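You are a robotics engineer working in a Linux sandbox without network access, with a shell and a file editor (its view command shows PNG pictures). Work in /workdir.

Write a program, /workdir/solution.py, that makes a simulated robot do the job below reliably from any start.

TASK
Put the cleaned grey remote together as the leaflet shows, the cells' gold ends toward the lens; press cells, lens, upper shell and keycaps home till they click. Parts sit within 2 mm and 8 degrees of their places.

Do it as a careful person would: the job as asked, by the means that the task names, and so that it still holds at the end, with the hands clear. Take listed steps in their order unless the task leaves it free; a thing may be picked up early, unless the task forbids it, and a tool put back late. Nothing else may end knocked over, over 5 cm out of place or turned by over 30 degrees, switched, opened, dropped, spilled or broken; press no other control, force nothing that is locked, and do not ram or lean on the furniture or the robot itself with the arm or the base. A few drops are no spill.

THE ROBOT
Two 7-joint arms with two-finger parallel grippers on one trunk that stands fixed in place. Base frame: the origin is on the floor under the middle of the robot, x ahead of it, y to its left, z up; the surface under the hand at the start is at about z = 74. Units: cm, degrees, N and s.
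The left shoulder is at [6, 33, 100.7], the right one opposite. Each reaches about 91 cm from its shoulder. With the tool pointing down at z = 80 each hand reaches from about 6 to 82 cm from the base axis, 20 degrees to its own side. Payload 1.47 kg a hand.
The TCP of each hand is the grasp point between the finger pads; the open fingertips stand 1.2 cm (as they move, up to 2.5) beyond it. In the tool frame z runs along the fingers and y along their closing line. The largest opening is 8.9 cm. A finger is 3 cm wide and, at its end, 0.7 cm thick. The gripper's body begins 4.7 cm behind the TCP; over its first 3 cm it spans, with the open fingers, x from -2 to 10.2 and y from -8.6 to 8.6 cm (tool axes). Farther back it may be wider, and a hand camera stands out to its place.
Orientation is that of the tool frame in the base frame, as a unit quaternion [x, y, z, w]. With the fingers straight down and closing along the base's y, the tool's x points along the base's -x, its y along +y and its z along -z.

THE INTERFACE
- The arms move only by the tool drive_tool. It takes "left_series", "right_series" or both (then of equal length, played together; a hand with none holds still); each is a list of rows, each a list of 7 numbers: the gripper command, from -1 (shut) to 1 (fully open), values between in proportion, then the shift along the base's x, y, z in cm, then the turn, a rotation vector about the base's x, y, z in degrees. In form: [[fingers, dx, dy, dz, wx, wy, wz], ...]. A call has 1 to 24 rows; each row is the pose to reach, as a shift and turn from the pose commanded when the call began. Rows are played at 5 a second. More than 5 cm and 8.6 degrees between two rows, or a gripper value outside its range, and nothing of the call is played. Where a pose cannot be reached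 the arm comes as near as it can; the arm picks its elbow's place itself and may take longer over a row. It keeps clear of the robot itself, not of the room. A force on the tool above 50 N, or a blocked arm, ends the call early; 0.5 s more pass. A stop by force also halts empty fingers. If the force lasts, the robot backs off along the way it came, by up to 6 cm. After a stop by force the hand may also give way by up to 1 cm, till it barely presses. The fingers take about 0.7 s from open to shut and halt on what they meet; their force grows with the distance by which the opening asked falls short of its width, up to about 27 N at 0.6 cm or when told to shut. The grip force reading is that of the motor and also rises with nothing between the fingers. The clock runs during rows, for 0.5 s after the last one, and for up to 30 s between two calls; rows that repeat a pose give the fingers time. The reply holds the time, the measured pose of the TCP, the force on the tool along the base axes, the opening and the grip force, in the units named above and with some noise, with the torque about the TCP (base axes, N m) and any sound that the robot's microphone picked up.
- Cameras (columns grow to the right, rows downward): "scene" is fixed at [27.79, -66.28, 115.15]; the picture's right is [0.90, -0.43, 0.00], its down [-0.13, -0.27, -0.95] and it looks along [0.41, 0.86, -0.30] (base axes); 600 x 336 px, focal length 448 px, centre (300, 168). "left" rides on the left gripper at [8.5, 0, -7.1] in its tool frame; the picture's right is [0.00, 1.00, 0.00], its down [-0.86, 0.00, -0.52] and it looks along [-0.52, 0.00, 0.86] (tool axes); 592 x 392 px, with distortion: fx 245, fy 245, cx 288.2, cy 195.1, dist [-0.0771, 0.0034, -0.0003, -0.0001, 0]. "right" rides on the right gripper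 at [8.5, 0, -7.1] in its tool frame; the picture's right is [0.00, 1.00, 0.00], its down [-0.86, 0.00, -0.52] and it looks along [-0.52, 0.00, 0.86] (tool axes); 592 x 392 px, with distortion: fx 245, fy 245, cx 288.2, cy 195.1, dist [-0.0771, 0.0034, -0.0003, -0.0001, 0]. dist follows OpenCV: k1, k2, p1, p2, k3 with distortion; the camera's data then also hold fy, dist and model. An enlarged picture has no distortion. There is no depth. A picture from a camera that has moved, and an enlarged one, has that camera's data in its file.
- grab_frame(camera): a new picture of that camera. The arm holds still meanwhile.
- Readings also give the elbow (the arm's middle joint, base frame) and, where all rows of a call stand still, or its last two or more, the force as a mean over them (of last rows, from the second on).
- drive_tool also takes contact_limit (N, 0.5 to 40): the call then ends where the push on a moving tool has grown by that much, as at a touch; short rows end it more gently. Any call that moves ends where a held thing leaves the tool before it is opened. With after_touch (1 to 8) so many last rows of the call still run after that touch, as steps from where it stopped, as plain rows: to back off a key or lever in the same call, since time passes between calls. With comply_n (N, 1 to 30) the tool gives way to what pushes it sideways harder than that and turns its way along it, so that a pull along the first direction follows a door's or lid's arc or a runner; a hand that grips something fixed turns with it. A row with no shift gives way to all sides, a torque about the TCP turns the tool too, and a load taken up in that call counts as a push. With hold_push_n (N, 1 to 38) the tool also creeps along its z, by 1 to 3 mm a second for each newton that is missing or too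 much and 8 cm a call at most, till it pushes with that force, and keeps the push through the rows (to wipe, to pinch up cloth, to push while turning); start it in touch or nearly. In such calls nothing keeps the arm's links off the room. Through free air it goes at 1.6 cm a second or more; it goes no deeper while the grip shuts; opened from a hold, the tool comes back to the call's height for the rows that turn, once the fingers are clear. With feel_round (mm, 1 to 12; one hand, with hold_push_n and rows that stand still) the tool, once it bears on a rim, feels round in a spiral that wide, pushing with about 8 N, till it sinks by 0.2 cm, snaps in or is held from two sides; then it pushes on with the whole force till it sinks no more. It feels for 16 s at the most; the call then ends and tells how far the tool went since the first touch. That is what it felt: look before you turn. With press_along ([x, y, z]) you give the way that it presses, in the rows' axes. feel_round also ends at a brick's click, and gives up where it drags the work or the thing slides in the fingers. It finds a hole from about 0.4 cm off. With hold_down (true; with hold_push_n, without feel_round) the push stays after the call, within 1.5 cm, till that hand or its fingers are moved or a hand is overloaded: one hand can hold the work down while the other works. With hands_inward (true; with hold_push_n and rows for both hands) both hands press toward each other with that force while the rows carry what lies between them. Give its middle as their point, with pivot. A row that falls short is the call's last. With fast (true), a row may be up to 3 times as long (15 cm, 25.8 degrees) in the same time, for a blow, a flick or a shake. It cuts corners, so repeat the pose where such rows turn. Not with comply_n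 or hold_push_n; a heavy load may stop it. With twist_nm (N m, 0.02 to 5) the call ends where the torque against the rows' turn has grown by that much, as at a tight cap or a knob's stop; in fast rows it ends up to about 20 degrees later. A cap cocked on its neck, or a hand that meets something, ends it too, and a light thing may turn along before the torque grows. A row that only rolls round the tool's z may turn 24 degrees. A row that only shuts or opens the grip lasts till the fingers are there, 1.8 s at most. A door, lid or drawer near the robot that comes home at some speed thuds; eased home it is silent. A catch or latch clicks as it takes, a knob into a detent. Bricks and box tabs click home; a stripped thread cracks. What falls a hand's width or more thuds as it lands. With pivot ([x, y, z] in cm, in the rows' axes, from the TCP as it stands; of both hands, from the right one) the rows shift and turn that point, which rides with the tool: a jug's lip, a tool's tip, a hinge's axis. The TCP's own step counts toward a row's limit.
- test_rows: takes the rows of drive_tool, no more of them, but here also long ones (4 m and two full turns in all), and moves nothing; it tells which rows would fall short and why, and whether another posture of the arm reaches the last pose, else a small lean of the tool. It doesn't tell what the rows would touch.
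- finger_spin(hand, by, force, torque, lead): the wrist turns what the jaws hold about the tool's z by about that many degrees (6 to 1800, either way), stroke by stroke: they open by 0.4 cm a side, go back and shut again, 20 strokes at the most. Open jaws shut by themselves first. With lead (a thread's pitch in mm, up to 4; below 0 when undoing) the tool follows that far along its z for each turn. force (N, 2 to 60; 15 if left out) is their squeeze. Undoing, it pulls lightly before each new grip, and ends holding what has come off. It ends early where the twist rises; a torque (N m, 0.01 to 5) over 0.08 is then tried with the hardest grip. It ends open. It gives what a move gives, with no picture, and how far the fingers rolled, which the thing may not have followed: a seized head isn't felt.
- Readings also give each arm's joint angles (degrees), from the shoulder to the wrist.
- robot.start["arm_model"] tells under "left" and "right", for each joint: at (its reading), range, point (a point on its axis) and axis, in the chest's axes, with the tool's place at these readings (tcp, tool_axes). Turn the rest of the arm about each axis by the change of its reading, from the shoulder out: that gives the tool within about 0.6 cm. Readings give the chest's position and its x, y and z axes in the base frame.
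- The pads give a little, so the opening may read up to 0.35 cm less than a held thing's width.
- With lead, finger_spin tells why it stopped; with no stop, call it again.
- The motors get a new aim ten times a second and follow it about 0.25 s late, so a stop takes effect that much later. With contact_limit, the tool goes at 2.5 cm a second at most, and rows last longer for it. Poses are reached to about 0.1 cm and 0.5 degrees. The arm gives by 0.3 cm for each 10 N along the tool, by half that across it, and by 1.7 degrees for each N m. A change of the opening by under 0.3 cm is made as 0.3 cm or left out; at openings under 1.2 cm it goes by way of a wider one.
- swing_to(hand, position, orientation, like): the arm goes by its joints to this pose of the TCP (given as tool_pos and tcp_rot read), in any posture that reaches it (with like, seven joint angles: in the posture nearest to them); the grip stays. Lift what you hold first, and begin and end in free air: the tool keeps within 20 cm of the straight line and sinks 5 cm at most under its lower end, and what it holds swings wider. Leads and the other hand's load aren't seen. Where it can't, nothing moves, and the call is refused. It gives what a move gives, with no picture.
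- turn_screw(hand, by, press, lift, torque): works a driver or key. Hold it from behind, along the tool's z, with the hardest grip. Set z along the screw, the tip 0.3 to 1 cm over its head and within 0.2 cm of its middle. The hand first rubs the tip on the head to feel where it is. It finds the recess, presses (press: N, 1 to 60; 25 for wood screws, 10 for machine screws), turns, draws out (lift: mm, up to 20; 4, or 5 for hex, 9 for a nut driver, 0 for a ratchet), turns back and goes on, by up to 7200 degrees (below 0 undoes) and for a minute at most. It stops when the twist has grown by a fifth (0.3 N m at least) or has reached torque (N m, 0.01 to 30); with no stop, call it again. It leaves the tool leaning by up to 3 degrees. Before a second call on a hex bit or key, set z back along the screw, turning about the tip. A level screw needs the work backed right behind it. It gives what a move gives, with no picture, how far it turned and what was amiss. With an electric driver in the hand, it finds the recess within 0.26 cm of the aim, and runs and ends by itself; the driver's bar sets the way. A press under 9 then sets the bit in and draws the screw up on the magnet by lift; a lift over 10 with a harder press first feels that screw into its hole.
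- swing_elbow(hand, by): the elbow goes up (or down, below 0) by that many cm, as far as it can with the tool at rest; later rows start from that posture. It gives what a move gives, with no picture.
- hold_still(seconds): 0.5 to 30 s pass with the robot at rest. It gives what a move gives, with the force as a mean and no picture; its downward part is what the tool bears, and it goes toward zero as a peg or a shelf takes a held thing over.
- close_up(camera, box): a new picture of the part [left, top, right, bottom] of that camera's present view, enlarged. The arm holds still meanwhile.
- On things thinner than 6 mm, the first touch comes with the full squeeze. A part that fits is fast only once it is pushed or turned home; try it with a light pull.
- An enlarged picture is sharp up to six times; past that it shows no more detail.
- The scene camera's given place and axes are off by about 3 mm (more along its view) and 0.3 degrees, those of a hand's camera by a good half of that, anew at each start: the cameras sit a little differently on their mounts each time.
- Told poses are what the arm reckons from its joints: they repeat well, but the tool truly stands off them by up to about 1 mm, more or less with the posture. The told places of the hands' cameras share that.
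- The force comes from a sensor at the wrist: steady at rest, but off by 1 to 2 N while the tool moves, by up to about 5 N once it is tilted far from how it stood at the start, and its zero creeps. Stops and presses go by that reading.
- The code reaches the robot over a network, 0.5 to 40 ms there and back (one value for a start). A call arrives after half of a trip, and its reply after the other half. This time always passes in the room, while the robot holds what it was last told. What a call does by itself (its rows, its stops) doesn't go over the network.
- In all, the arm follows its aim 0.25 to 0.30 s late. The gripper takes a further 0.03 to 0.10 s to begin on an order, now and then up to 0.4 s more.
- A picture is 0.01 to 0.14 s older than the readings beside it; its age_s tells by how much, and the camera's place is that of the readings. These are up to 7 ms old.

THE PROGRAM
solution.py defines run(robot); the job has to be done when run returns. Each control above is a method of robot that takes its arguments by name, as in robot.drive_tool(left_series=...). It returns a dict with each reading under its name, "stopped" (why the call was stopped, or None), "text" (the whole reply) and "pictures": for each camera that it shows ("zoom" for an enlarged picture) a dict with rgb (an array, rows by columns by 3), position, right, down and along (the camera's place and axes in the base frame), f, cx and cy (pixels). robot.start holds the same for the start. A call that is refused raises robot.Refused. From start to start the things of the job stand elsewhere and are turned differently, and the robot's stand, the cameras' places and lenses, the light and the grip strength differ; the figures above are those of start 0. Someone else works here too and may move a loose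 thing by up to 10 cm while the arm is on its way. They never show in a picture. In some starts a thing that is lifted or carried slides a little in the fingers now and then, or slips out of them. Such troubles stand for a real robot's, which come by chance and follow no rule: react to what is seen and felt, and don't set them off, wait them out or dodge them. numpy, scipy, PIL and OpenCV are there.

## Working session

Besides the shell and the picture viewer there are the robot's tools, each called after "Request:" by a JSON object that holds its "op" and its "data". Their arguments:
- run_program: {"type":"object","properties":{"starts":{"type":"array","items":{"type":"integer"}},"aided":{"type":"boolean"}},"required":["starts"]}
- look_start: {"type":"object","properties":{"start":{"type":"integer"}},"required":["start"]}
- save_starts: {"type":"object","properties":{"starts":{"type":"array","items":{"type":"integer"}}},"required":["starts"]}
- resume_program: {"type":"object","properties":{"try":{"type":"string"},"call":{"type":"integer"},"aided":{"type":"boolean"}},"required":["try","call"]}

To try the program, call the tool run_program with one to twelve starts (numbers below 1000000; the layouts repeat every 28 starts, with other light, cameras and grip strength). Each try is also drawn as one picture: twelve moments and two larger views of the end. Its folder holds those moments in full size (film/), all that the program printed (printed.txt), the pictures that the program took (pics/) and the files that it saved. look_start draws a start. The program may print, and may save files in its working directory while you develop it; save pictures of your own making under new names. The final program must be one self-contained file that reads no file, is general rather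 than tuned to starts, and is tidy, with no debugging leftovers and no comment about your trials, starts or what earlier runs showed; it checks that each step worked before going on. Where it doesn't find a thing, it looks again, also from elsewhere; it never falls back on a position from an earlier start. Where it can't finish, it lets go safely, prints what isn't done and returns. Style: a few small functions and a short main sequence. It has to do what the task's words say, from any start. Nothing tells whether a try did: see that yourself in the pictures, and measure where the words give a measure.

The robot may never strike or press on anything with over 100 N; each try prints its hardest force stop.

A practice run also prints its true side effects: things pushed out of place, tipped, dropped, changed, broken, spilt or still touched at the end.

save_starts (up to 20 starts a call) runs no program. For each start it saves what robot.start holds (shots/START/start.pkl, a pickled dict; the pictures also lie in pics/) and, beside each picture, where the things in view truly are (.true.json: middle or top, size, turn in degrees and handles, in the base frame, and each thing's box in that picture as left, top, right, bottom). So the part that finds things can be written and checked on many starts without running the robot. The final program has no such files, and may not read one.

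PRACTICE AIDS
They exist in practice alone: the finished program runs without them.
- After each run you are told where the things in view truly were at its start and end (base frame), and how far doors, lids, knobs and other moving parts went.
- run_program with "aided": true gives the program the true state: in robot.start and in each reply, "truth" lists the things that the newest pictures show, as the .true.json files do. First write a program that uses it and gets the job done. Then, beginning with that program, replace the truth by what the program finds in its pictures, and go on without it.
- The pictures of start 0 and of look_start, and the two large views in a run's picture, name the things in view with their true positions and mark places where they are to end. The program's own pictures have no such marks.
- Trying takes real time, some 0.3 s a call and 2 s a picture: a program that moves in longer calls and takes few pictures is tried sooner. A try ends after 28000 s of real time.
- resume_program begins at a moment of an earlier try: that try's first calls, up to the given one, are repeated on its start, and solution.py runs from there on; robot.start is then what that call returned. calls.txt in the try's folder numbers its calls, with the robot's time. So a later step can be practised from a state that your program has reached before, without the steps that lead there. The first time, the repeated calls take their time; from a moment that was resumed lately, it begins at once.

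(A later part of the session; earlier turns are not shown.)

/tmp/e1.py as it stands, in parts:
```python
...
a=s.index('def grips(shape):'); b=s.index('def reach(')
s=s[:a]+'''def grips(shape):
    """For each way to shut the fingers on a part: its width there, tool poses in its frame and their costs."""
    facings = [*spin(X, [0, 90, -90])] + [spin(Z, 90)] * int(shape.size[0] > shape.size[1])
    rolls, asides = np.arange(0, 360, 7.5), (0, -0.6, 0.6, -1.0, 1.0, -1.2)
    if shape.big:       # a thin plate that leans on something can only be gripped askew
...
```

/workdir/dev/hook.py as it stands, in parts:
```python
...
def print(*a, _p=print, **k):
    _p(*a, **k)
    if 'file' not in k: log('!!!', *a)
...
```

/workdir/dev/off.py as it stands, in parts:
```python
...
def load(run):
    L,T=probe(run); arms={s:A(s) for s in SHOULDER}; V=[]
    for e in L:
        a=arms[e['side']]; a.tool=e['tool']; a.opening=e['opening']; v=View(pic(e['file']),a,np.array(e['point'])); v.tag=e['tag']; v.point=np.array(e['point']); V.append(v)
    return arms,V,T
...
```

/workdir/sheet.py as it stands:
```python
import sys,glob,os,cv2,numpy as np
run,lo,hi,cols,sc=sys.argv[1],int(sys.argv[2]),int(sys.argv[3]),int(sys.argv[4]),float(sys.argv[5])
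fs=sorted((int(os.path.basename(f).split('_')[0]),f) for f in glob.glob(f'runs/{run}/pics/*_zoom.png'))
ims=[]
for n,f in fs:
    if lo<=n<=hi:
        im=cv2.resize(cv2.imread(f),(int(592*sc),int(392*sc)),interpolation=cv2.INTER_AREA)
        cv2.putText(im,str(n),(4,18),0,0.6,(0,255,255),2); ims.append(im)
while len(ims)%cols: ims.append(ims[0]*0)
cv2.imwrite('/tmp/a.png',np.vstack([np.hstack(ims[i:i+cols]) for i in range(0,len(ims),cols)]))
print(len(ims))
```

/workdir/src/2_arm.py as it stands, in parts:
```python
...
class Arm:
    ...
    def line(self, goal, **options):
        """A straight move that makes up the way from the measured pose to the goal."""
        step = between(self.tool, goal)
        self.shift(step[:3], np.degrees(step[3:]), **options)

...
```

```bash
cd /workdir && cat src/4_see.py
```

```text
# ---------------------------------------------------------------- seeing

# Bounds on a pixel's share of red, its share of green, green less blue, and its brightness (the mat's: 1).
COLOURS = {
    'teal': ((0.0, 0.33), (0.325, 0.40), (-0.07, 0.07), (0.1, 9)),
    'wood': ((0.445, 0.58), (0.295, 0.35), (0.08, 0.19), (0.5, 9)),
    'blue': ((0.0, 0.36), (0.2, 0.36), (-1, -0.075), (0.1, 9)),
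    'green': ((0.0, 0.42), (0.41, 1), (0.08, 1), (0.1, 9)),
    'red': ((0.40, 1), (0.0, 0.29), (-1, 0.12), (0.1, 9)),
    'orange': ((0.58, 1), (0.22, 0.315), (0.16, 1), (0.3, 9)),
    'yellow': ((0.44, 1), (0.368, 0.5), (0.24, 1), (0.3, 9)),
    'gold': ((0.44, 0.62), (0.325, 0.368), (0.185, 0.32), (0.4, 9)),
    'white': ((0.345, 0.445), (0.31, 0.355), (0, 0.115), (0.75, 9)),
    'cream': ((0.345, 0.445), (0.31, 0.365), (0.068, 0.125), (0.5, 9)),
    'grey': ((0.345, 0.445), (0.31, 0.355), (0.015, 0.066), (0.75, 9)),
    'black': ((0.335, 0.49), (0.29, 0.37), (-0.03, 0.14), (0, 0.78))}
TEAL = np.array([0.275, 0.356, 0.369])
COMPASS = disc(2, 0)[:, :2].reshape(4, 9, 2)[:, :8].reshape(-1, 2).astype(np.float32)
RANDOM = np.random.default_rng(0)


class View:
    """An enlarged picture of a point, from a hand's camera."""

    def __init__(self, picture, arm, point):
        self.arm, self.tool, self.opening = arm, arm.tool, arm.opening
        self.offset = np.zeros(3)
        self.axes = np.array([picture['right'], picture['down'], picture['along']]).T
        self.f, self.centre = picture['f'], np.array([picture['cx'], picture['cy']])
        sight = (point - self.eye) @ self.axes
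        self.scale = self.f / sight[2]      # pixels to the cm
        self.aim = unit(np.array([np.cross(Y, sight), np.cross(sight, np.cross(Y, sight)), sight])).T
        self.rgb = cv2.GaussianBlur(picture['rgb'].astype(np.float32), (0, 0), 0.7)
        self.grain = 0.3 + np.median(norm(self.rgb[2:] - self.rgb[:-2], axis=2))
        self.clear = np.zeros(self.rgb.shape[:2], np.uint8)
        self.clear[3:-3, 3:-3] = 1

    @property
    def eye(self):
        return put(self.tool, [self.arm.camera])[0] + self.offset

    def project(self, points):
        q = (points - self.eye) @ self.axes
        return q[..., :2] / np.maximum(q[..., 2:], 0.5) * self.f + self.centre

    def ray(self, uv):
        return unit(np.insert((np.array(uv, float) - self.centre) / self.f, 2, 1, -1) @ self.axes.T)

    def on_level(self, uv, z):
        ray = self.ray(uv)
        return self.eye + ray * (z - self.eye[2]) / np.minimum(ray[..., 2:], -0.1)

    def from_hand(self):
        """The same view in the tool's frame."""
        view = copy(self)
        view.axes, view.tool = self.tool[:3, :3].T @ self.axes, np.eye(4)
        return view

    def shifted(self, by):
        """The same view with the camera moved across and along its line of sight."""
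        view = copy(self)
        view.offset = self.axes @ self.aim @ by
        return view

    def without(self, blocks=()):
        """The same view with what the fingers and these convex bodies hide left out."""
        view, cover = copy(self), np.zeros_like(self.clear)
        for block in [*blocks, *(put(self.tool, b) for b in finger_blocks(self.opening))]:
            fill(cover, self.project(block), 1)
        view.clear = self.clear & (1 - cv2.dilate(cover, np.ones((7, 7))))
        return view

    def mask(self, colour):
        rgb = cv2.GaussianBlur(self.rgb, (0, 0), 0.8) * self.arm.gain + 1e-3
        bright = rgb.sum(2)
        r, g, b = rgb.transpose(2, 0, 1) / bright
        within = [(low < v) & (v < high) for v, (low, high) in zip((r, g, g - b, bright), COLOURS[colour])]
        return np.all(within, 0) & (self.clear > 0)


def across(view, edges, frame, reach):
    """Looks across a model's lines in a picture. Per point: how a step of the frame and a shift of the camera
    move it across its line, the length that it stands for, and the contrast at each half pixel up to `reach`."""
    points, along = edges(view, frame)
    points, along = put(frame, points), along @ frame[:3, :3].T
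    pixel = np.clip(view.project(points), 0, np.array(view.clear.shape[::-1]) - 1).astype(int)
    shown = view.clear[pixel[:, 1], pixel[:, 0]] > 0
    length = norm(np.cross(along, unit(points - view.eye)), axis=1) * shown
    shown[0] = True
    points, along, uv = points[shown], along[shown], view.project(points[shown])
    tangent = unit(view.project(points + 0.01 * along) - uv)
    normal = tangent[:, ::-1] * [1, -1]
    line = uv[:, None] + np.arange(-reach - 1.5, reach + 1.6, 0.5)[:, None] * normal[:, None]
    profile = sum(cv2.remap(view.rgb, (line + t * tangent[:, None]).astype(np.float32), None, cv2.INTER_LINEAR,
                            borderMode=cv2.BORDER_REPLICATE) for t in np.arange(-4.5, 5, 1.5)) / 7
    gradient = np.stack([((view.project(points + 0.001 * a) - uv) * normal).sum(1) / 0.001 for a in (X, Y, Z)], 1)
    return (np.c_[gradient, np.cross(points - frame[:3, 3], gradient), -gradient @ view.axes @ view.aim], length[shown],
            norm(profile[:, 4:] - profile[:, :-4], axis=2) / view.grain)


def peaks(contrast):
    before, here, after = contrast[:, :-2], contrast[:, 1:-1], contrast[:, 2:]
    return np.where((here >= before) & (here > after), here ** 2 / (here ** 2 + 9), 0)


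def vote(view, edges, frame, reach):
    """The camera's sideways shift, up to `reach` cm, that brings most of a model's lines onto edges."""
    pixels = np.ceil(reach * view.scale)
    gradient, length, contrast = across(view, edges, frame, pixels)
    merit = np.pad(gaussian_filter1d(peaks(contrast), 3) * length[:, None], [(0, 0), (1, 1)])
    shifts = lattice(*[np.linspace(-reach, reach, 25)] * 2, [0])
    at = np.clip(2 * (shifts @ gradient[:, 6:].T + pixels) + 1.5, 0, merit.shape[1] - 1).astype(int)
    votes = merit[np.arange(len(merit)), at].sum(1) * (1 - 0.2 * (shifts ** 2).sum(1) / reach ** 2)
    return shifts[votes.argmax()]


def match(view, edges, frame, reach):
    """Per point of a model's lines: its gradient, the way to the nearest edge, that edge's strength, and its length."""
    gradient, length, contrast = across(view, edges, frame, reach)
    s = np.arange(-reach, reach + 0.1, 0.5)
    merit = peaks(contrast) * np.exp(-1.5 * (s / reach) ** 2)
    rows, best = np.arange(len(merit)), merit.argmax(1)
    before, here, after = (contrast[rows, best + k] for k in range(3))
    offset = s[best] + np.clip(0.25 * (before - after) / np.minimum(before - 2 * here + after, -1e-6), -0.5, 0.5)
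    return np.c_[gradient, offset, (merit[rows, best] > 0) * (1 - 1 / (1 + (here / 1.5) ** 4)), length]


Fit = namedtuple('Fit', 'pose share evidence shifts')
FLAT, FREE = [0.2, 0.2, 0.005, 0.02, 0.02, 5], [0.2, 0.2, 0.2, 8, 8, 8]       # spreads for `fit`


def fit(views, edges, guess, spread, reaches=(0.25,), depth=0.1):
    """Draws a model's lines onto the edges in the views, from up to `reach` cm away.

    `spread` tells how far the pose is likely to be from the guess (three shifts, three turns), and `depth`
    how far a camera is off along its line of sight. Several views may also be a little off sideways.
    """
    frame, n = guess, len(views)
    prior = np.r_[spread[:3], np.radians(spread[3:]), ([0.05 if n > 1 else 1e-4] * 2 + [depth]) * n] ** -2.0
    for reach in reaches:
        shifts = np.array([vote(view, edges, frame, reach) for view in views])
        for share in (0.6, 0.45, 0.3, 0.15, 0, 0):
            pixels = [max(3, round(reach * share * view.scale)) for view in views]
            found = [match(view.shifted(s), edges, frame, r) for view, s, r in zip(views, shifts, pixels)]
            offset, strength, length = np.vstack(found)[:, 9:].T
            gradient = np.c_[np.vstack(found)[:, :6], block_diag(*[f[:, 6:9] for f in found])]
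            soft, step = np.repeat(pixels, [len(f) for f in found]) / 3, np.zeros(6 + 3 * n)
            for k in (2, 1.3, 1):
                weight = 0.2 * strength * length / (1 + ((offset - gradient @ step) / (k * soft)) ** 2) ** 2
                step = np.linalg.solve(gradient.T * weight @ gradient + np.diag(prior), gradient.T @ (weight * offset)
                                       + prior * np.r_[between(frame, guess), -shifts.ravel()])
            frame, shifts = moved(frame, step[:6]), shifts + step[6:].reshape(n, 3)
    seen = strength * np.exp(-((offset - gradient @ step) / 1.2) ** 2)
    return Fit(frame, seen @ length / (length.sum() + 10), (seen - 0.5) @ length - prior[6:] @ shifts.ravel() ** 2 / 2, shifts)


def outlines(view, points, frames):
    """Corners and sides, in pixels, of the outline of a convex body in many poses."""
    uv = view.project(put(frames, points)).astype(np.float32)
    corner = np.take_along_axis(uv, (COMPASS @ uv.transpose(0, 2, 1)).argmax(2)[..., None], 1)
    return corner, np.roll(corner, -1, 1) - corner


def overlap(view, sums, points, frames):
    """Sums a picture over the outline of a convex body in many poses; `sums` run along its rows."""
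    corner, side = outlines(view, points, frames)
    top, height = corner[..., 1].min(1), np.ptp(corner[..., 1], axis=1)
    y = top[:, None] + height[:, None] * np.linspace(0.025, 0.975, 20, dtype=np.float32)
    down, up = side[..., 1] > 0.01, side[..., 1] < -0.01
    x = corner[..., :1] + (y[:, None] - corner[..., 1:]) * (side[..., 0] / np.where(down | up, side[..., 1], 1))[..., None]
    ends = np.where(down[..., None], x, 1e4).min(1), np.where(up[..., None], x, -1e4).max(1)
    right, left = (cv2.remap(sums, e, y, cv2.INTER_LINEAR, borderMode=cv2.BORDER_REPLICATE) for e in ends)
    return (right - left).mean(1) * height


def evolve(score, frames, spread):
    """Breeds the best-scoring pose from a crowd of them."""
    for size in np.geomspace(1, 0.07, 12):
        frames = np.repeat(frames[np.argsort(-score(frames))[:15]], 10, 0)
        steps = RANDOM.normal(size=(len(frames), 6)) * size * spread
        steps *= RANDOM.random(steps.shape) < 0.6
        steps[::10] = 0
        frames = moved(frames, steps)
    return frames[score(frames).argmax()]


def patches(view, colour, z):
    """Outline and area of each patch of a colour, as seen on the level z."""
    mask = cv2.morphologyEx(view.mask(colour).astype(np.uint8), cv2.MORPH_OPEN, np.ones((5, 5)))
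    for contour in cv2.findContours(mask, cv2.RETR_CCOMP, cv2.CHAIN_APPROX_NONE)[0]:
        if cv2.contourArea(contour, True) < 0:
            outline = view.on_level(contour[:, 0], z)
            yield outline, cv2.contourArea(outline[:, :2].astype(np.float32))


def rectangle(points, z):
    """Pose of the smallest rectangle round some points, with x along it."""
    centre, (a, b), turn = cv2.minAreaRect(points[:, :2].astype(np.float32))
    return pose([*centre, z]) @ spin(Z, turn + 90 * (b > a))


def regions(views):
    """The work mat's outline, and for every big thing its outline and the area of each colour on it."""
    corner, step = np.array([35, -50]), 0.15
    y, x = np.mgrid[:730, :440] * step
    ground = np.dstack([x + corner[0], y + corner[1], 0 * x + MAT + 0.3])
    seen = {colour: np.zeros(x.shape, np.uint8) for colour in ('any', 'teal', 'wood', 'green', 'cream', 'grey')}
    for view in views:
        uv = view.project(ground).astype(np.float32)
        for colour, layer in seen.items():
            layer |= cv2.remap(view.clear if colour == 'any' else np.uint8(view.mask(colour)), uv, None, cv2.INTER_NEAREST)
    solid = cv2.morphologyEx(seen['any'] & (1 - (seen['teal'] | seen['wood'])), cv2.MORPH_OPEN, np.ones((3, 3)))
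    for contour in cv2.findContours(solid, cv2.RETR_EXTERNAL, cv2.CHAIN_APPROX_SIMPLE)[0]:
        cv2.drawContours(solid, [contour], 0, 1, -1)
    solid = cv2.morphologyEx(solid, cv2.MORPH_OPEN, cv2.getStructuringElement(cv2.MORPH_ELLIPSE, (17, 17)))
    count, labels = cv2.connectedComponents(solid)
    mat = cv2.morphologyEx(seen['teal'], cv2.MORPH_OPEN, np.ones((19, 19)))
    return ground[mat > 0], [(ground[labels == k], {c: seen[c][labels == k].sum() * step ** 2 for c in seen}) for k in range(1, count)]


def middle(views, colour, near):
    """Where the lines of sight through the nearest patch of a colour meet."""
    a, b = np.diag([1e-4, 1e-4, 0.01]), np.array([1e-4, 1e-4, 0.01]) * near
    for view in views:
        centres = [outline.mean(0) for outline, area in patches(view, colour, near[2]) if 0.25 < area < 15]
        if centres:
            ray = unit(min(centres, key=lambda c: norm(c - near)) - view.eye)
            a, b = a + np.eye(3) - np.outer(ray, ray), b + view.eye - ray * (ray @ view.eye)
    return np.linalg.solve(a, b)


def colour_score(shape, colour, views, near):
    """A function that tells how well poses of a part cover its colours in the views, in square cm."""
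    paint = [(colour, shape.points)]
    if shape is CELL:
        paint = [('gold', np.maximum(shape.points, [-9, -9, 0.75])), ('black', np.minimum(shape.points, [9, 9, 0.75]))]
    layers = [(view, np.cumsum(view.mask(c) - 0.3 * view.clear, 1, np.float32), points,
               (norm(view.eye - near) / view.f) ** 2 / len(views)) for view in views for c, points in paint]
    return lambda frames: sum(scale * overlap(view, sums, points, frames) for view, sums, points, scale in layers)


def edge_score(shape, views):
    """A function that tells how much of a part's outline runs along edges in the views. Directions are
    squared as complex numbers, so that it is the same which side of an edge is the brighter."""
    def length(view, field, frames):
        corner, side = outlines(view, shape.points, frames)
        along = sum(cv2.remap(field, corner + t * side, None, cv2.INTER_LINEAR) for t in (0.17, 0.5, 0.83)) @ [1, 1j]
        side = side @ [1, 1j]
        return (along * side.conj() ** 2 / (abs(side) + 1e-6)).real.sum(1) / view.scale

    fields = []
    for view in views:
        down, right = np.gradient(view.rgb.mean(2))
        square = (down - 1j * right) ** 2
        square *= view.clear / (abs(square) + (0.5 * view.grain) ** 2)
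        fields.append(cv2.GaussianBlur(np.dstack([square.real, square.imag]).astype(np.float32), (0, 0), 1))
    return lambda frames: sum(length(view, field, frames) for view, field in zip(views, fields))


def flatten(shape, frame):
    """The nearest pose in which a part lies flat on the table, the work mat or, if it is a plate, its supports."""
    up = frame[2, :3]
    faces = np.array([unit(up * [1, 1, 0]), Z] if shape.round else [X, Y, Z])
    face = frame[:3, :3] @ faces[abs(faces @ up).argmax()]
    frame = moved(frame, np.r_[0, 0, 0, unit(np.cross(face * face[2], Z)) * np.arccos(min(1, abs(face[2])))])
    bottom = put(frame, shape.points)[:, 2].min() + shape.size[2] / 2 * (shape is LOWER)
    rises = np.array([TABLE, MAT, MAT + SUPPORT * shape.thin]) - bottom
    return pose(min(rises, key=abs) * Z) @ frame


def locate_big(shape, colour, views, guess):
    """Fits for a big part either way round, near a guess or else wherever its colour shows."""
    def both_ways(frame):
        fits = [fit(views, shape.edges, frame @ spin(Z, turn), [0.4] * 3 + [3] * 3, (0.45, 0.2)) for turn in (0, 180)]
        return sorted(fits, key=lambda result: -result.evidence)

    options = [both_ways(guess)]
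    if options[0][0].share < 0.65 and shape is not LOWER:
        score, spread = colour_score(shape, colour, views, guess[:3, 3]), np.array([1, 1, 0.5, 0.2, 0.1, 0.1])
        start = pose([*guess[:2, 3], MAT + 1.2], guess[:3, :3])
        options += [both_ways(evolve(score, moved(start, 3 * spread * RANDOM.normal(size=(500, 6))), spread)) for _ in range(4)]
    return both_ways(max(options, key=lambda fits: fits[0].evidence)[0].pose)


def locate(shape, colour, views, near, guess=None):
    """Fits for the ways that a small part may lie, the likeliest first."""
    centre, score = middle(views, colour, near), colour_score(shape, colour, views, near)

    def judge(guess, flat, reaches):
        result = fit(views, shape.edges, *((flatten(shape, guess), FLAT) if flat else (guess, FREE)), reaches)
        odds = 15 * score(result.pose[None])[0] + 7 * flat + 3 * (result.pose[2, 2] > 0.9)
        return result._replace(evidence=result.evidence + len(views) * odds), flat

    rough = [] if guess is None else [judge(guess, False, (0.6, 0.25))]
    for attitude, flat in product((np.eye(4), spin(X, 90), spin(Y, 90)), (True, False)):
        spread = np.array([0.2, 0.2, 0.2, 0 if flat else 0.3, 0 if flat else 0.3, 0.2])
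        frames = pose(centre) @ spin(Z, RANDOM.uniform(0, 360, 200)) @ attitude @ pose(-GOLD_END * (shape is CELL))
        frame = evolve(score, moved(frames, RANDOM.normal(size=(200, 6)) * spread), spread)
        rough.append(judge(frame, flat, (0.6, 0.25)))
    rough.sort(key=lambda pair: -pair[0].evidence)
    rolls = pose(GOLD_END) @ spin(X, [0, 180]) @ pose(-GOLD_END) if shape is CELL else spin(X, range(0, 360, 90 if shape is LENS else 180))
    fine = [judge(result.pose @ roll, flat, (0.25, 0.15)) for result, flat in rough[:3] for roll in rolls]
    return sorted((result for result, _ in rough + fine), key=lambda result: -result.evidence)


def locate_on_shell(shape, views, shell):
    """The likeliest pose of a part on the upper shell, told by its edges alone."""
    def score(frames):
        return on_edges(frames) - 30 * np.maximum(0, shell[2, 3] + 0.95 - frames[:, 2, 3])     # not sunk into it

    on_edges, fits = edge_score(shape, views), []
    for x, y, attitude in product(range(-7, 8, 2), (-1.4, 1.4), spin(X, [0, 90])):
        places = [x, y, 1.5] + RANDOM.uniform(-1, 1, (2000, 3)) * [1.3, 1.6, 0.5]
        frames = shell @ pose(places) @ spin(Z, RANDOM.uniform(0, 360, 2000)) @ attitude
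        fits.append(fit(views, shape.edges, evolve(score, frames, np.repeat([0.2, 0.3], 3)), FREE, (0.2,)))
    keep(views, shape, max(fits, key=lambda result: result.evidence))  #D
    log('on shell', [(round(f.evidence), round(f.share, 2)) for f in sorted(fits, key=lambda f: -f.evidence)[:5]])  #D
    return max(fits, key=lambda result: result.evidence).pose


def at_rest(views, shape, frame):
    """A fitted pose, made quite flat where it nearly is."""
    flat = flatten(shape, frame)
    step = between(frame, flat)
    if not -0.25 - 0.1 * shape.big < step[2] < 0.35 or norm(step[3:]) * shape.size.max() > 0.15 + 0.3 * shape.big:
        return frame
    return fit(views, shape.edges, flat, FLAT, (0.2,)).pose
```

```bash
cd /workdir && cat > zs.py <<'E'
import glob,re,numpy as np,sys
rows=[]
for f in sorted(glob.glob('runs/0[123]*/dev.log')):
    if int(f.split('/')[1][:3])<int(sys.argv[1]): continue
    side=None; D={'left':[],'right':[]}; S={'left':[],'right':[]}; name=''
    for l in open(f):
        m=re.search(r'PLAN (.*?) (left|right) cost',l)
        if m: name,side=m.groups()
        m=re.search(r'remote .* q ([\d.]+) d (-?[\d.]+)',l)
        if m and float(m[1])>.5: D[side].append(float(m[2]))
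        m=re.search(r'short (-?[\d.]+) rest (-?[\d.]+)',l)
        if m and ('keycap' in name or 'cell' in name) : S[side].append(float(m[1]))
    out=f.split('/')[1].ljust(14)
    for s in D:
        out+=f' {s[0]} d {np.median(D[s]) if D[s] else np.nan:5.2f} ({len(D[s]):2d}) short {np.median(S[s]) if S[s] else np.nan:5.2f} |'
        if len(D[s])>1 and len(S[s])>1: rows.append((np.median(D[s]),np.median(S[s])))
    if len(sys.argv)>2: print(out)
r=np.array(rows); print(len(r), r.mean(0), r.std(0), r.min(0), r.max(0), np.corrcoef(r.T)[0,1])
print(np.sort(r[:,1]).round(2)[-12:], np.sort(r[:,1]).round(2)[:8])
E
python3 zs.py 18; python3 zs.py 29 v; grep -n "TABLE\b.*=\|MAT\b.*=" src/1_geom.py
```

```text
78 [0.03076923 0.05416667] [0.03903546 0.11249905] [-0.06 -0.02] [0.135 1.015] 0.22107340697227443
[0.06 0.06 0.06 0.07 0.07 0.07 0.07 0.09 0.09 0.1  0.17 1.02] [-0.02  0.    0.    0.    0.    0.01  0.01  0.02]
029_start224   l d  0.04 (10) short  0.06 | r d  0.11 ( 6) short  0.09 |
029_start225   l d  0.12 ( 2) short   nan | r d  0.01 (14) short  0.03 |
029_start228   l d -0.03 ( 9) short  0.01 | r d  0.06 ( 8) short  0.06 |
029_start231   l d -0.01 (12) short  0.03 | r d -0.01 ( 5) short  0.03 |
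029_start232   l d  0.06 (17) short  0.07 | r d  0.07 ( 1) short  0.02 |
029_start234   l d -0.02 (13) short  0.02 | r d -0.01 ( 4) short  0.05 |
029_start237   l d  0.12 ( 3) short   nan | r d -0.03 (13) short  0.01 |
029_start241   l d -0.03 ( 8) short  0.01 | r d  0.06 ( 8) short  0.05 |
029_start242   l d -0.06 ( 6) short -0.02 | r d  0.05 (10) short  0.04 |
029_start243   l d  0.05 ( 5) short  0.04 | r d  0.02 (11) short  0.01 |
029_start246   l d -0.04 ( 3) short   nan | r d  0.06 (13) short  0.06 |
029_start248   l d  0.03 (15) short  0.04 | r d  0.06 ( 2) short  0.01 |
032_start1009  l d   nan ( 0) short   nan | r d  0.26 ( 1) short  0.35 |
20 [0.02025 0.03425] [0.04157749 0.02521284] [-0.06 -0.02] [0.105 0.09 ] 0.7991015136005496
[0.03 0.03 0.04 0.04 0.04 0.05 0.05 0.06 0.06 0.06 0.07 0.09] [-0.02  0.    0.    0.01  0.02  0.02  0.02  0.03]
18:TABLE, MAT = 74.0, 74.9                 # heights of the table and of the work mat on it
```

```bash
cd /workdir && python3 sheet.py 030_start1011 545 645 6 0.45; python3 - <<'E'
import json,glob
d=json.load(open('/workdir/runs/030_start1011/pics/604_zoom.json')); print(d.keys())
E
```

```text
24
dict_keys(['position', 'right', 'down', 'along', 'f', 'cx', 'cy', 'age_s'])
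```

View /tmp/a.png

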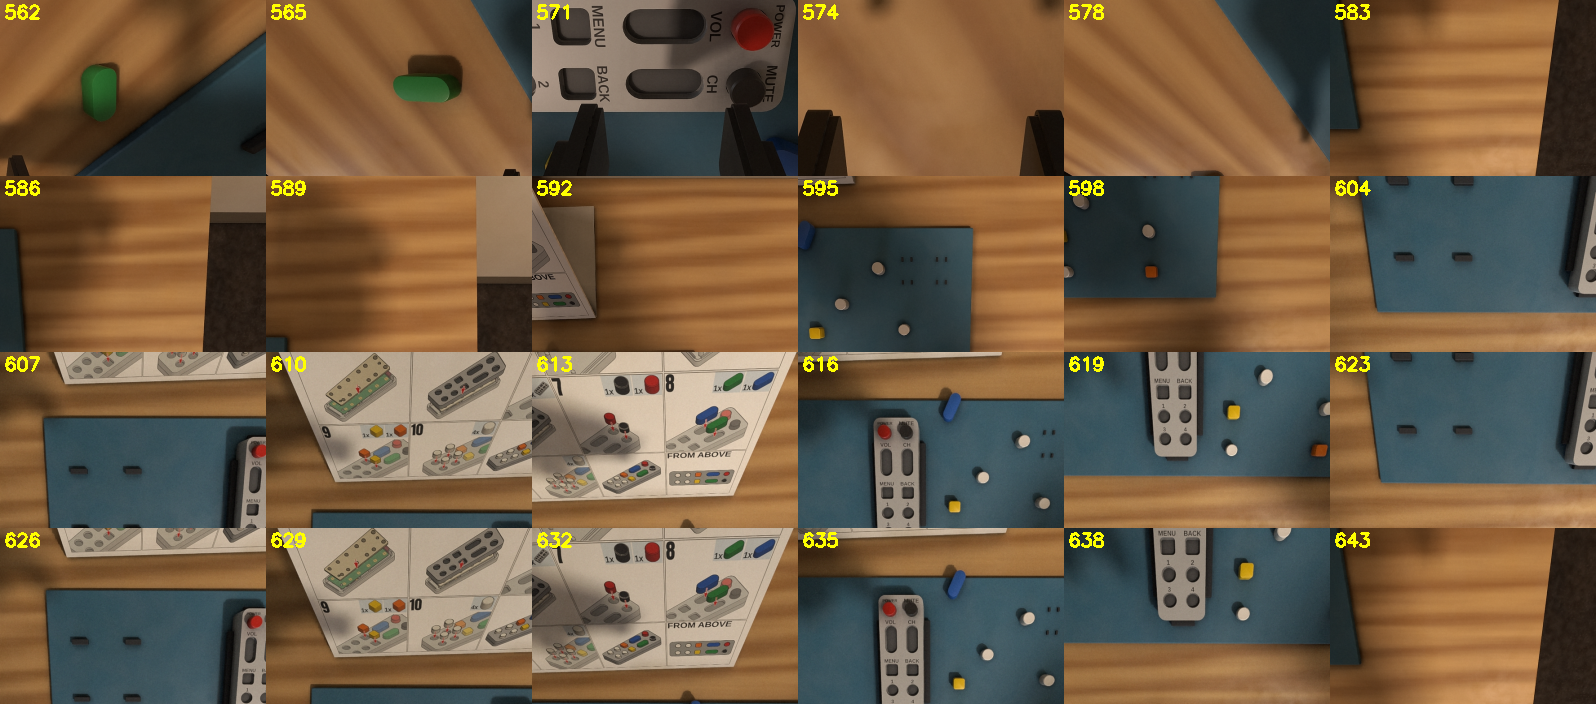

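```bash
cd /workdir && cat src/1_geom.py | sed -n 1,140p; python3 - <<'E'
import cv2,numpy as np,json,glob
ims=[]
for run in ['030_start1011','030_start1009','030_start1003','030_start1000']:
    xs,ys=np.meshgrid(np.arange(0,130,.4),np.arange(100,-80,-.4))
    P=np.dstack([xs,ys,0*xs+74]); out=np.zeros(xs.shape+(3,),np.uint8)
    fs=[f'runs/{run}/pics/000_scene.png',f'runs/{run}/pics/000_left.png',f'runs/{run}/pics/000_right.png']+sorted(glob.glob(f'runs/{run}/pics/0[0-5]?_zoom.png'))
    for f in fs:
        c=json.load(open(f[:-3]+'json')); im=cv2.imread(f)
        if 'zoom' in f and c['f']>900: continue
        q=(P-c['position'])@np.array([c['right'],c['down'],c['along']]).T
        uv=q[...,:2]/np.maximum(q[...,2:],1e-3)
        r2=(uv**2).sum(-1,keepdims=True)
        if 'dist' in c: uv=uv*(1+c['dist'][0]*r2+c['dist'][1]*r2**2)
        uv=(uv*c['f']+[c['cx'],c['cy']]).astype(np.float32)
        ok=(q[...,2]>1)&(r2[...,0]<3)&(uv[...,0]>0)&(uv[...,1]>0)&(uv[...,0]<im.shape[1]-1)&(uv[...,1]<im.shape[0]-1)
        if 'left' in f or 'right' in f: ok&=uv[...,1]<220
        out[ok]=cv2.remap(im,uv,None,cv2.INTER_LINEAR)[ok]
    for x in range(0,130,10): cv2.line(out,(int(x/.4),0),(int(x/.4),8 if x%50 else 450),(0,255,255),1)
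    for y in range(-80,100,10): cv2.line(out,(0,int((100-y)/.4)),(8 if y%50 else 325,int((100-y)/.4)),(0,255,255),1)
    ims.append(out)
cv2.imwrite('/tmp/a.png',cv2.resize(np.hstack(ims),None,fx=1.25,fy=1.25))
E
```

```text
"""Puts the remote together: cells, lens, board, key mat, upper shell, keycaps.

Lengths are in cm and angles in degrees. A pose is a 4x4 matrix in the base frame.
"""
from collections import namedtuple
from copy import copy
from itertools import product

import cv2
import numpy as np
from numpy.linalg import inv, norm
from scipy.linalg import block_diag
from scipy.ndimage import gaussian_filter1d
from scipy.spatial import ConvexHull
from scipy.spatial.transform import Rotation

X, Y, Z = np.eye(3)
TABLE, MAT = 74.0, 74.9                 # heights of the table and of the work mat on it
SUPPORT = 0.7                           # height of the blocks under the circuit board and the key mat


class Trouble(Exception):
    """A step that did not work out."""


class Refusal(Trouble):
    """A move that the robot would not make."""


class Lost(Exception):
    """A part that cannot be found or fitted."""


# ---------------------------------------------------------------- geometry

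def pose(place=(0, 0, 0), rot=np.eye(3)):
    place, rot = np.asarray(place, float), np.asarray(rot)
    out = np.zeros(np.broadcast_shapes(place.shape[:-1], rot.shape[:-2]) + (4, 4))
    out[..., :3, :3], out[..., :3, 3], out[..., 3, 3] = rot, place, 1
    return out


def spin(axis, degrees):
    """Pose, or poses, turned about a unit axis."""
    a = np.radians(degrees)[..., None, None]
    k = np.cross(np.eye(3), axis)
    return pose(rot=np.eye(3) + np.sin(a) * k + (1 - np.cos(a)) * (k @ k))


def moved(frames, steps):
    """Poses after small steps: a shift in cm and a turn about their own middle in radians."""
    return pose(frames[..., :3, 3] + steps[..., :3], Rotation.from_rotvec(steps[..., 3:]).as_matrix() @ frames[..., :3, :3])


def between(a, b):
    """The step that leads from pose a to pose b."""
    return np.r_[b[:3, 3] - a[:3, 3], Rotation.from_matrix(b[:3, :3] @ a[:3, :3].T).as_rotvec()]


def put(frame, points):
    """Points of a frame (or of many) in its parent's axes."""
    return np.asarray(points) @ np.swapaxes(frame[..., :3, :3], -1, -2) + frame[..., None, :3, 3]


def unit(v):
    return v / (norm(v, axis=-1, keepdims=True) + 1e-12)


def angle(a, b):
    return np.degrees(np.arccos(np.clip((unit(a) * unit(b)).sum(-1), -1, 1)))


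def lattice(*axes):
    return np.array(list(product(*axes)), float)


def ring(length, width, radius, z, centre=(0, 0)):
    """Level rectangle with round corners, counter-clockwise."""
    a = np.radians(np.linspace(0, 90, 9) + np.arange(0, 360, 90)[:, None])
    corner = np.array([[1, 1], [-1, 1], [-1, -1], [1, -1]]) * [length / 2 - radius, width / 2 - radius]
    xy = corner[:, None] + radius * np.stack([np.cos(a), np.sin(a)], -1) + centre
    return np.c_[xy.reshape(-1, 2), np.full(36, z)]


def disc(diameter, z, centre=(0, 0)):
    return ring(diameter, diameter, diameter / 2, z, centre)


def fill(image, points, value):
    """Paints the convex hull of the points, given in pixels."""
    hull = cv2.convexHull(np.round(np.clip(points, -1e5, 1e5) * 16).astype(np.int32))
    cv2.fillConvexPoly(image, hull, value, cv2.LINE_8, 4)


class Relief:
    """The height of convex blocks over a level ground."""
    CORNER, CELL = np.array([-12, -75]), 0.05

    def __init__(self, blocks, ground=TABLE):
        self.height = np.full((3000, 2500), ground, np.float32)
        for block in sorted(blocks, key=lambda b: b[:, 2].max()):
            fill(self.height, (block[:, :2] - self.CORNER) / self.CELL, float(block[:, 2].max()))

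    def at(self, points):
        i = np.clip(((points[..., :2] - self.CORNER) / self.CELL + 0.5).astype(int), 0, [2499, 2999])
        return self.height[i[..., 1], i[..., 0]]

    def gap(self, frames, points):
        """How high the points of each frame keep above it all."""
        batches = (put(some, points) for some in np.array_split(frames, len(frames) // 1000 + 1))
        return np.concatenate([(p[..., 2] - self.at(p)).min(-1) for p in batches])
```

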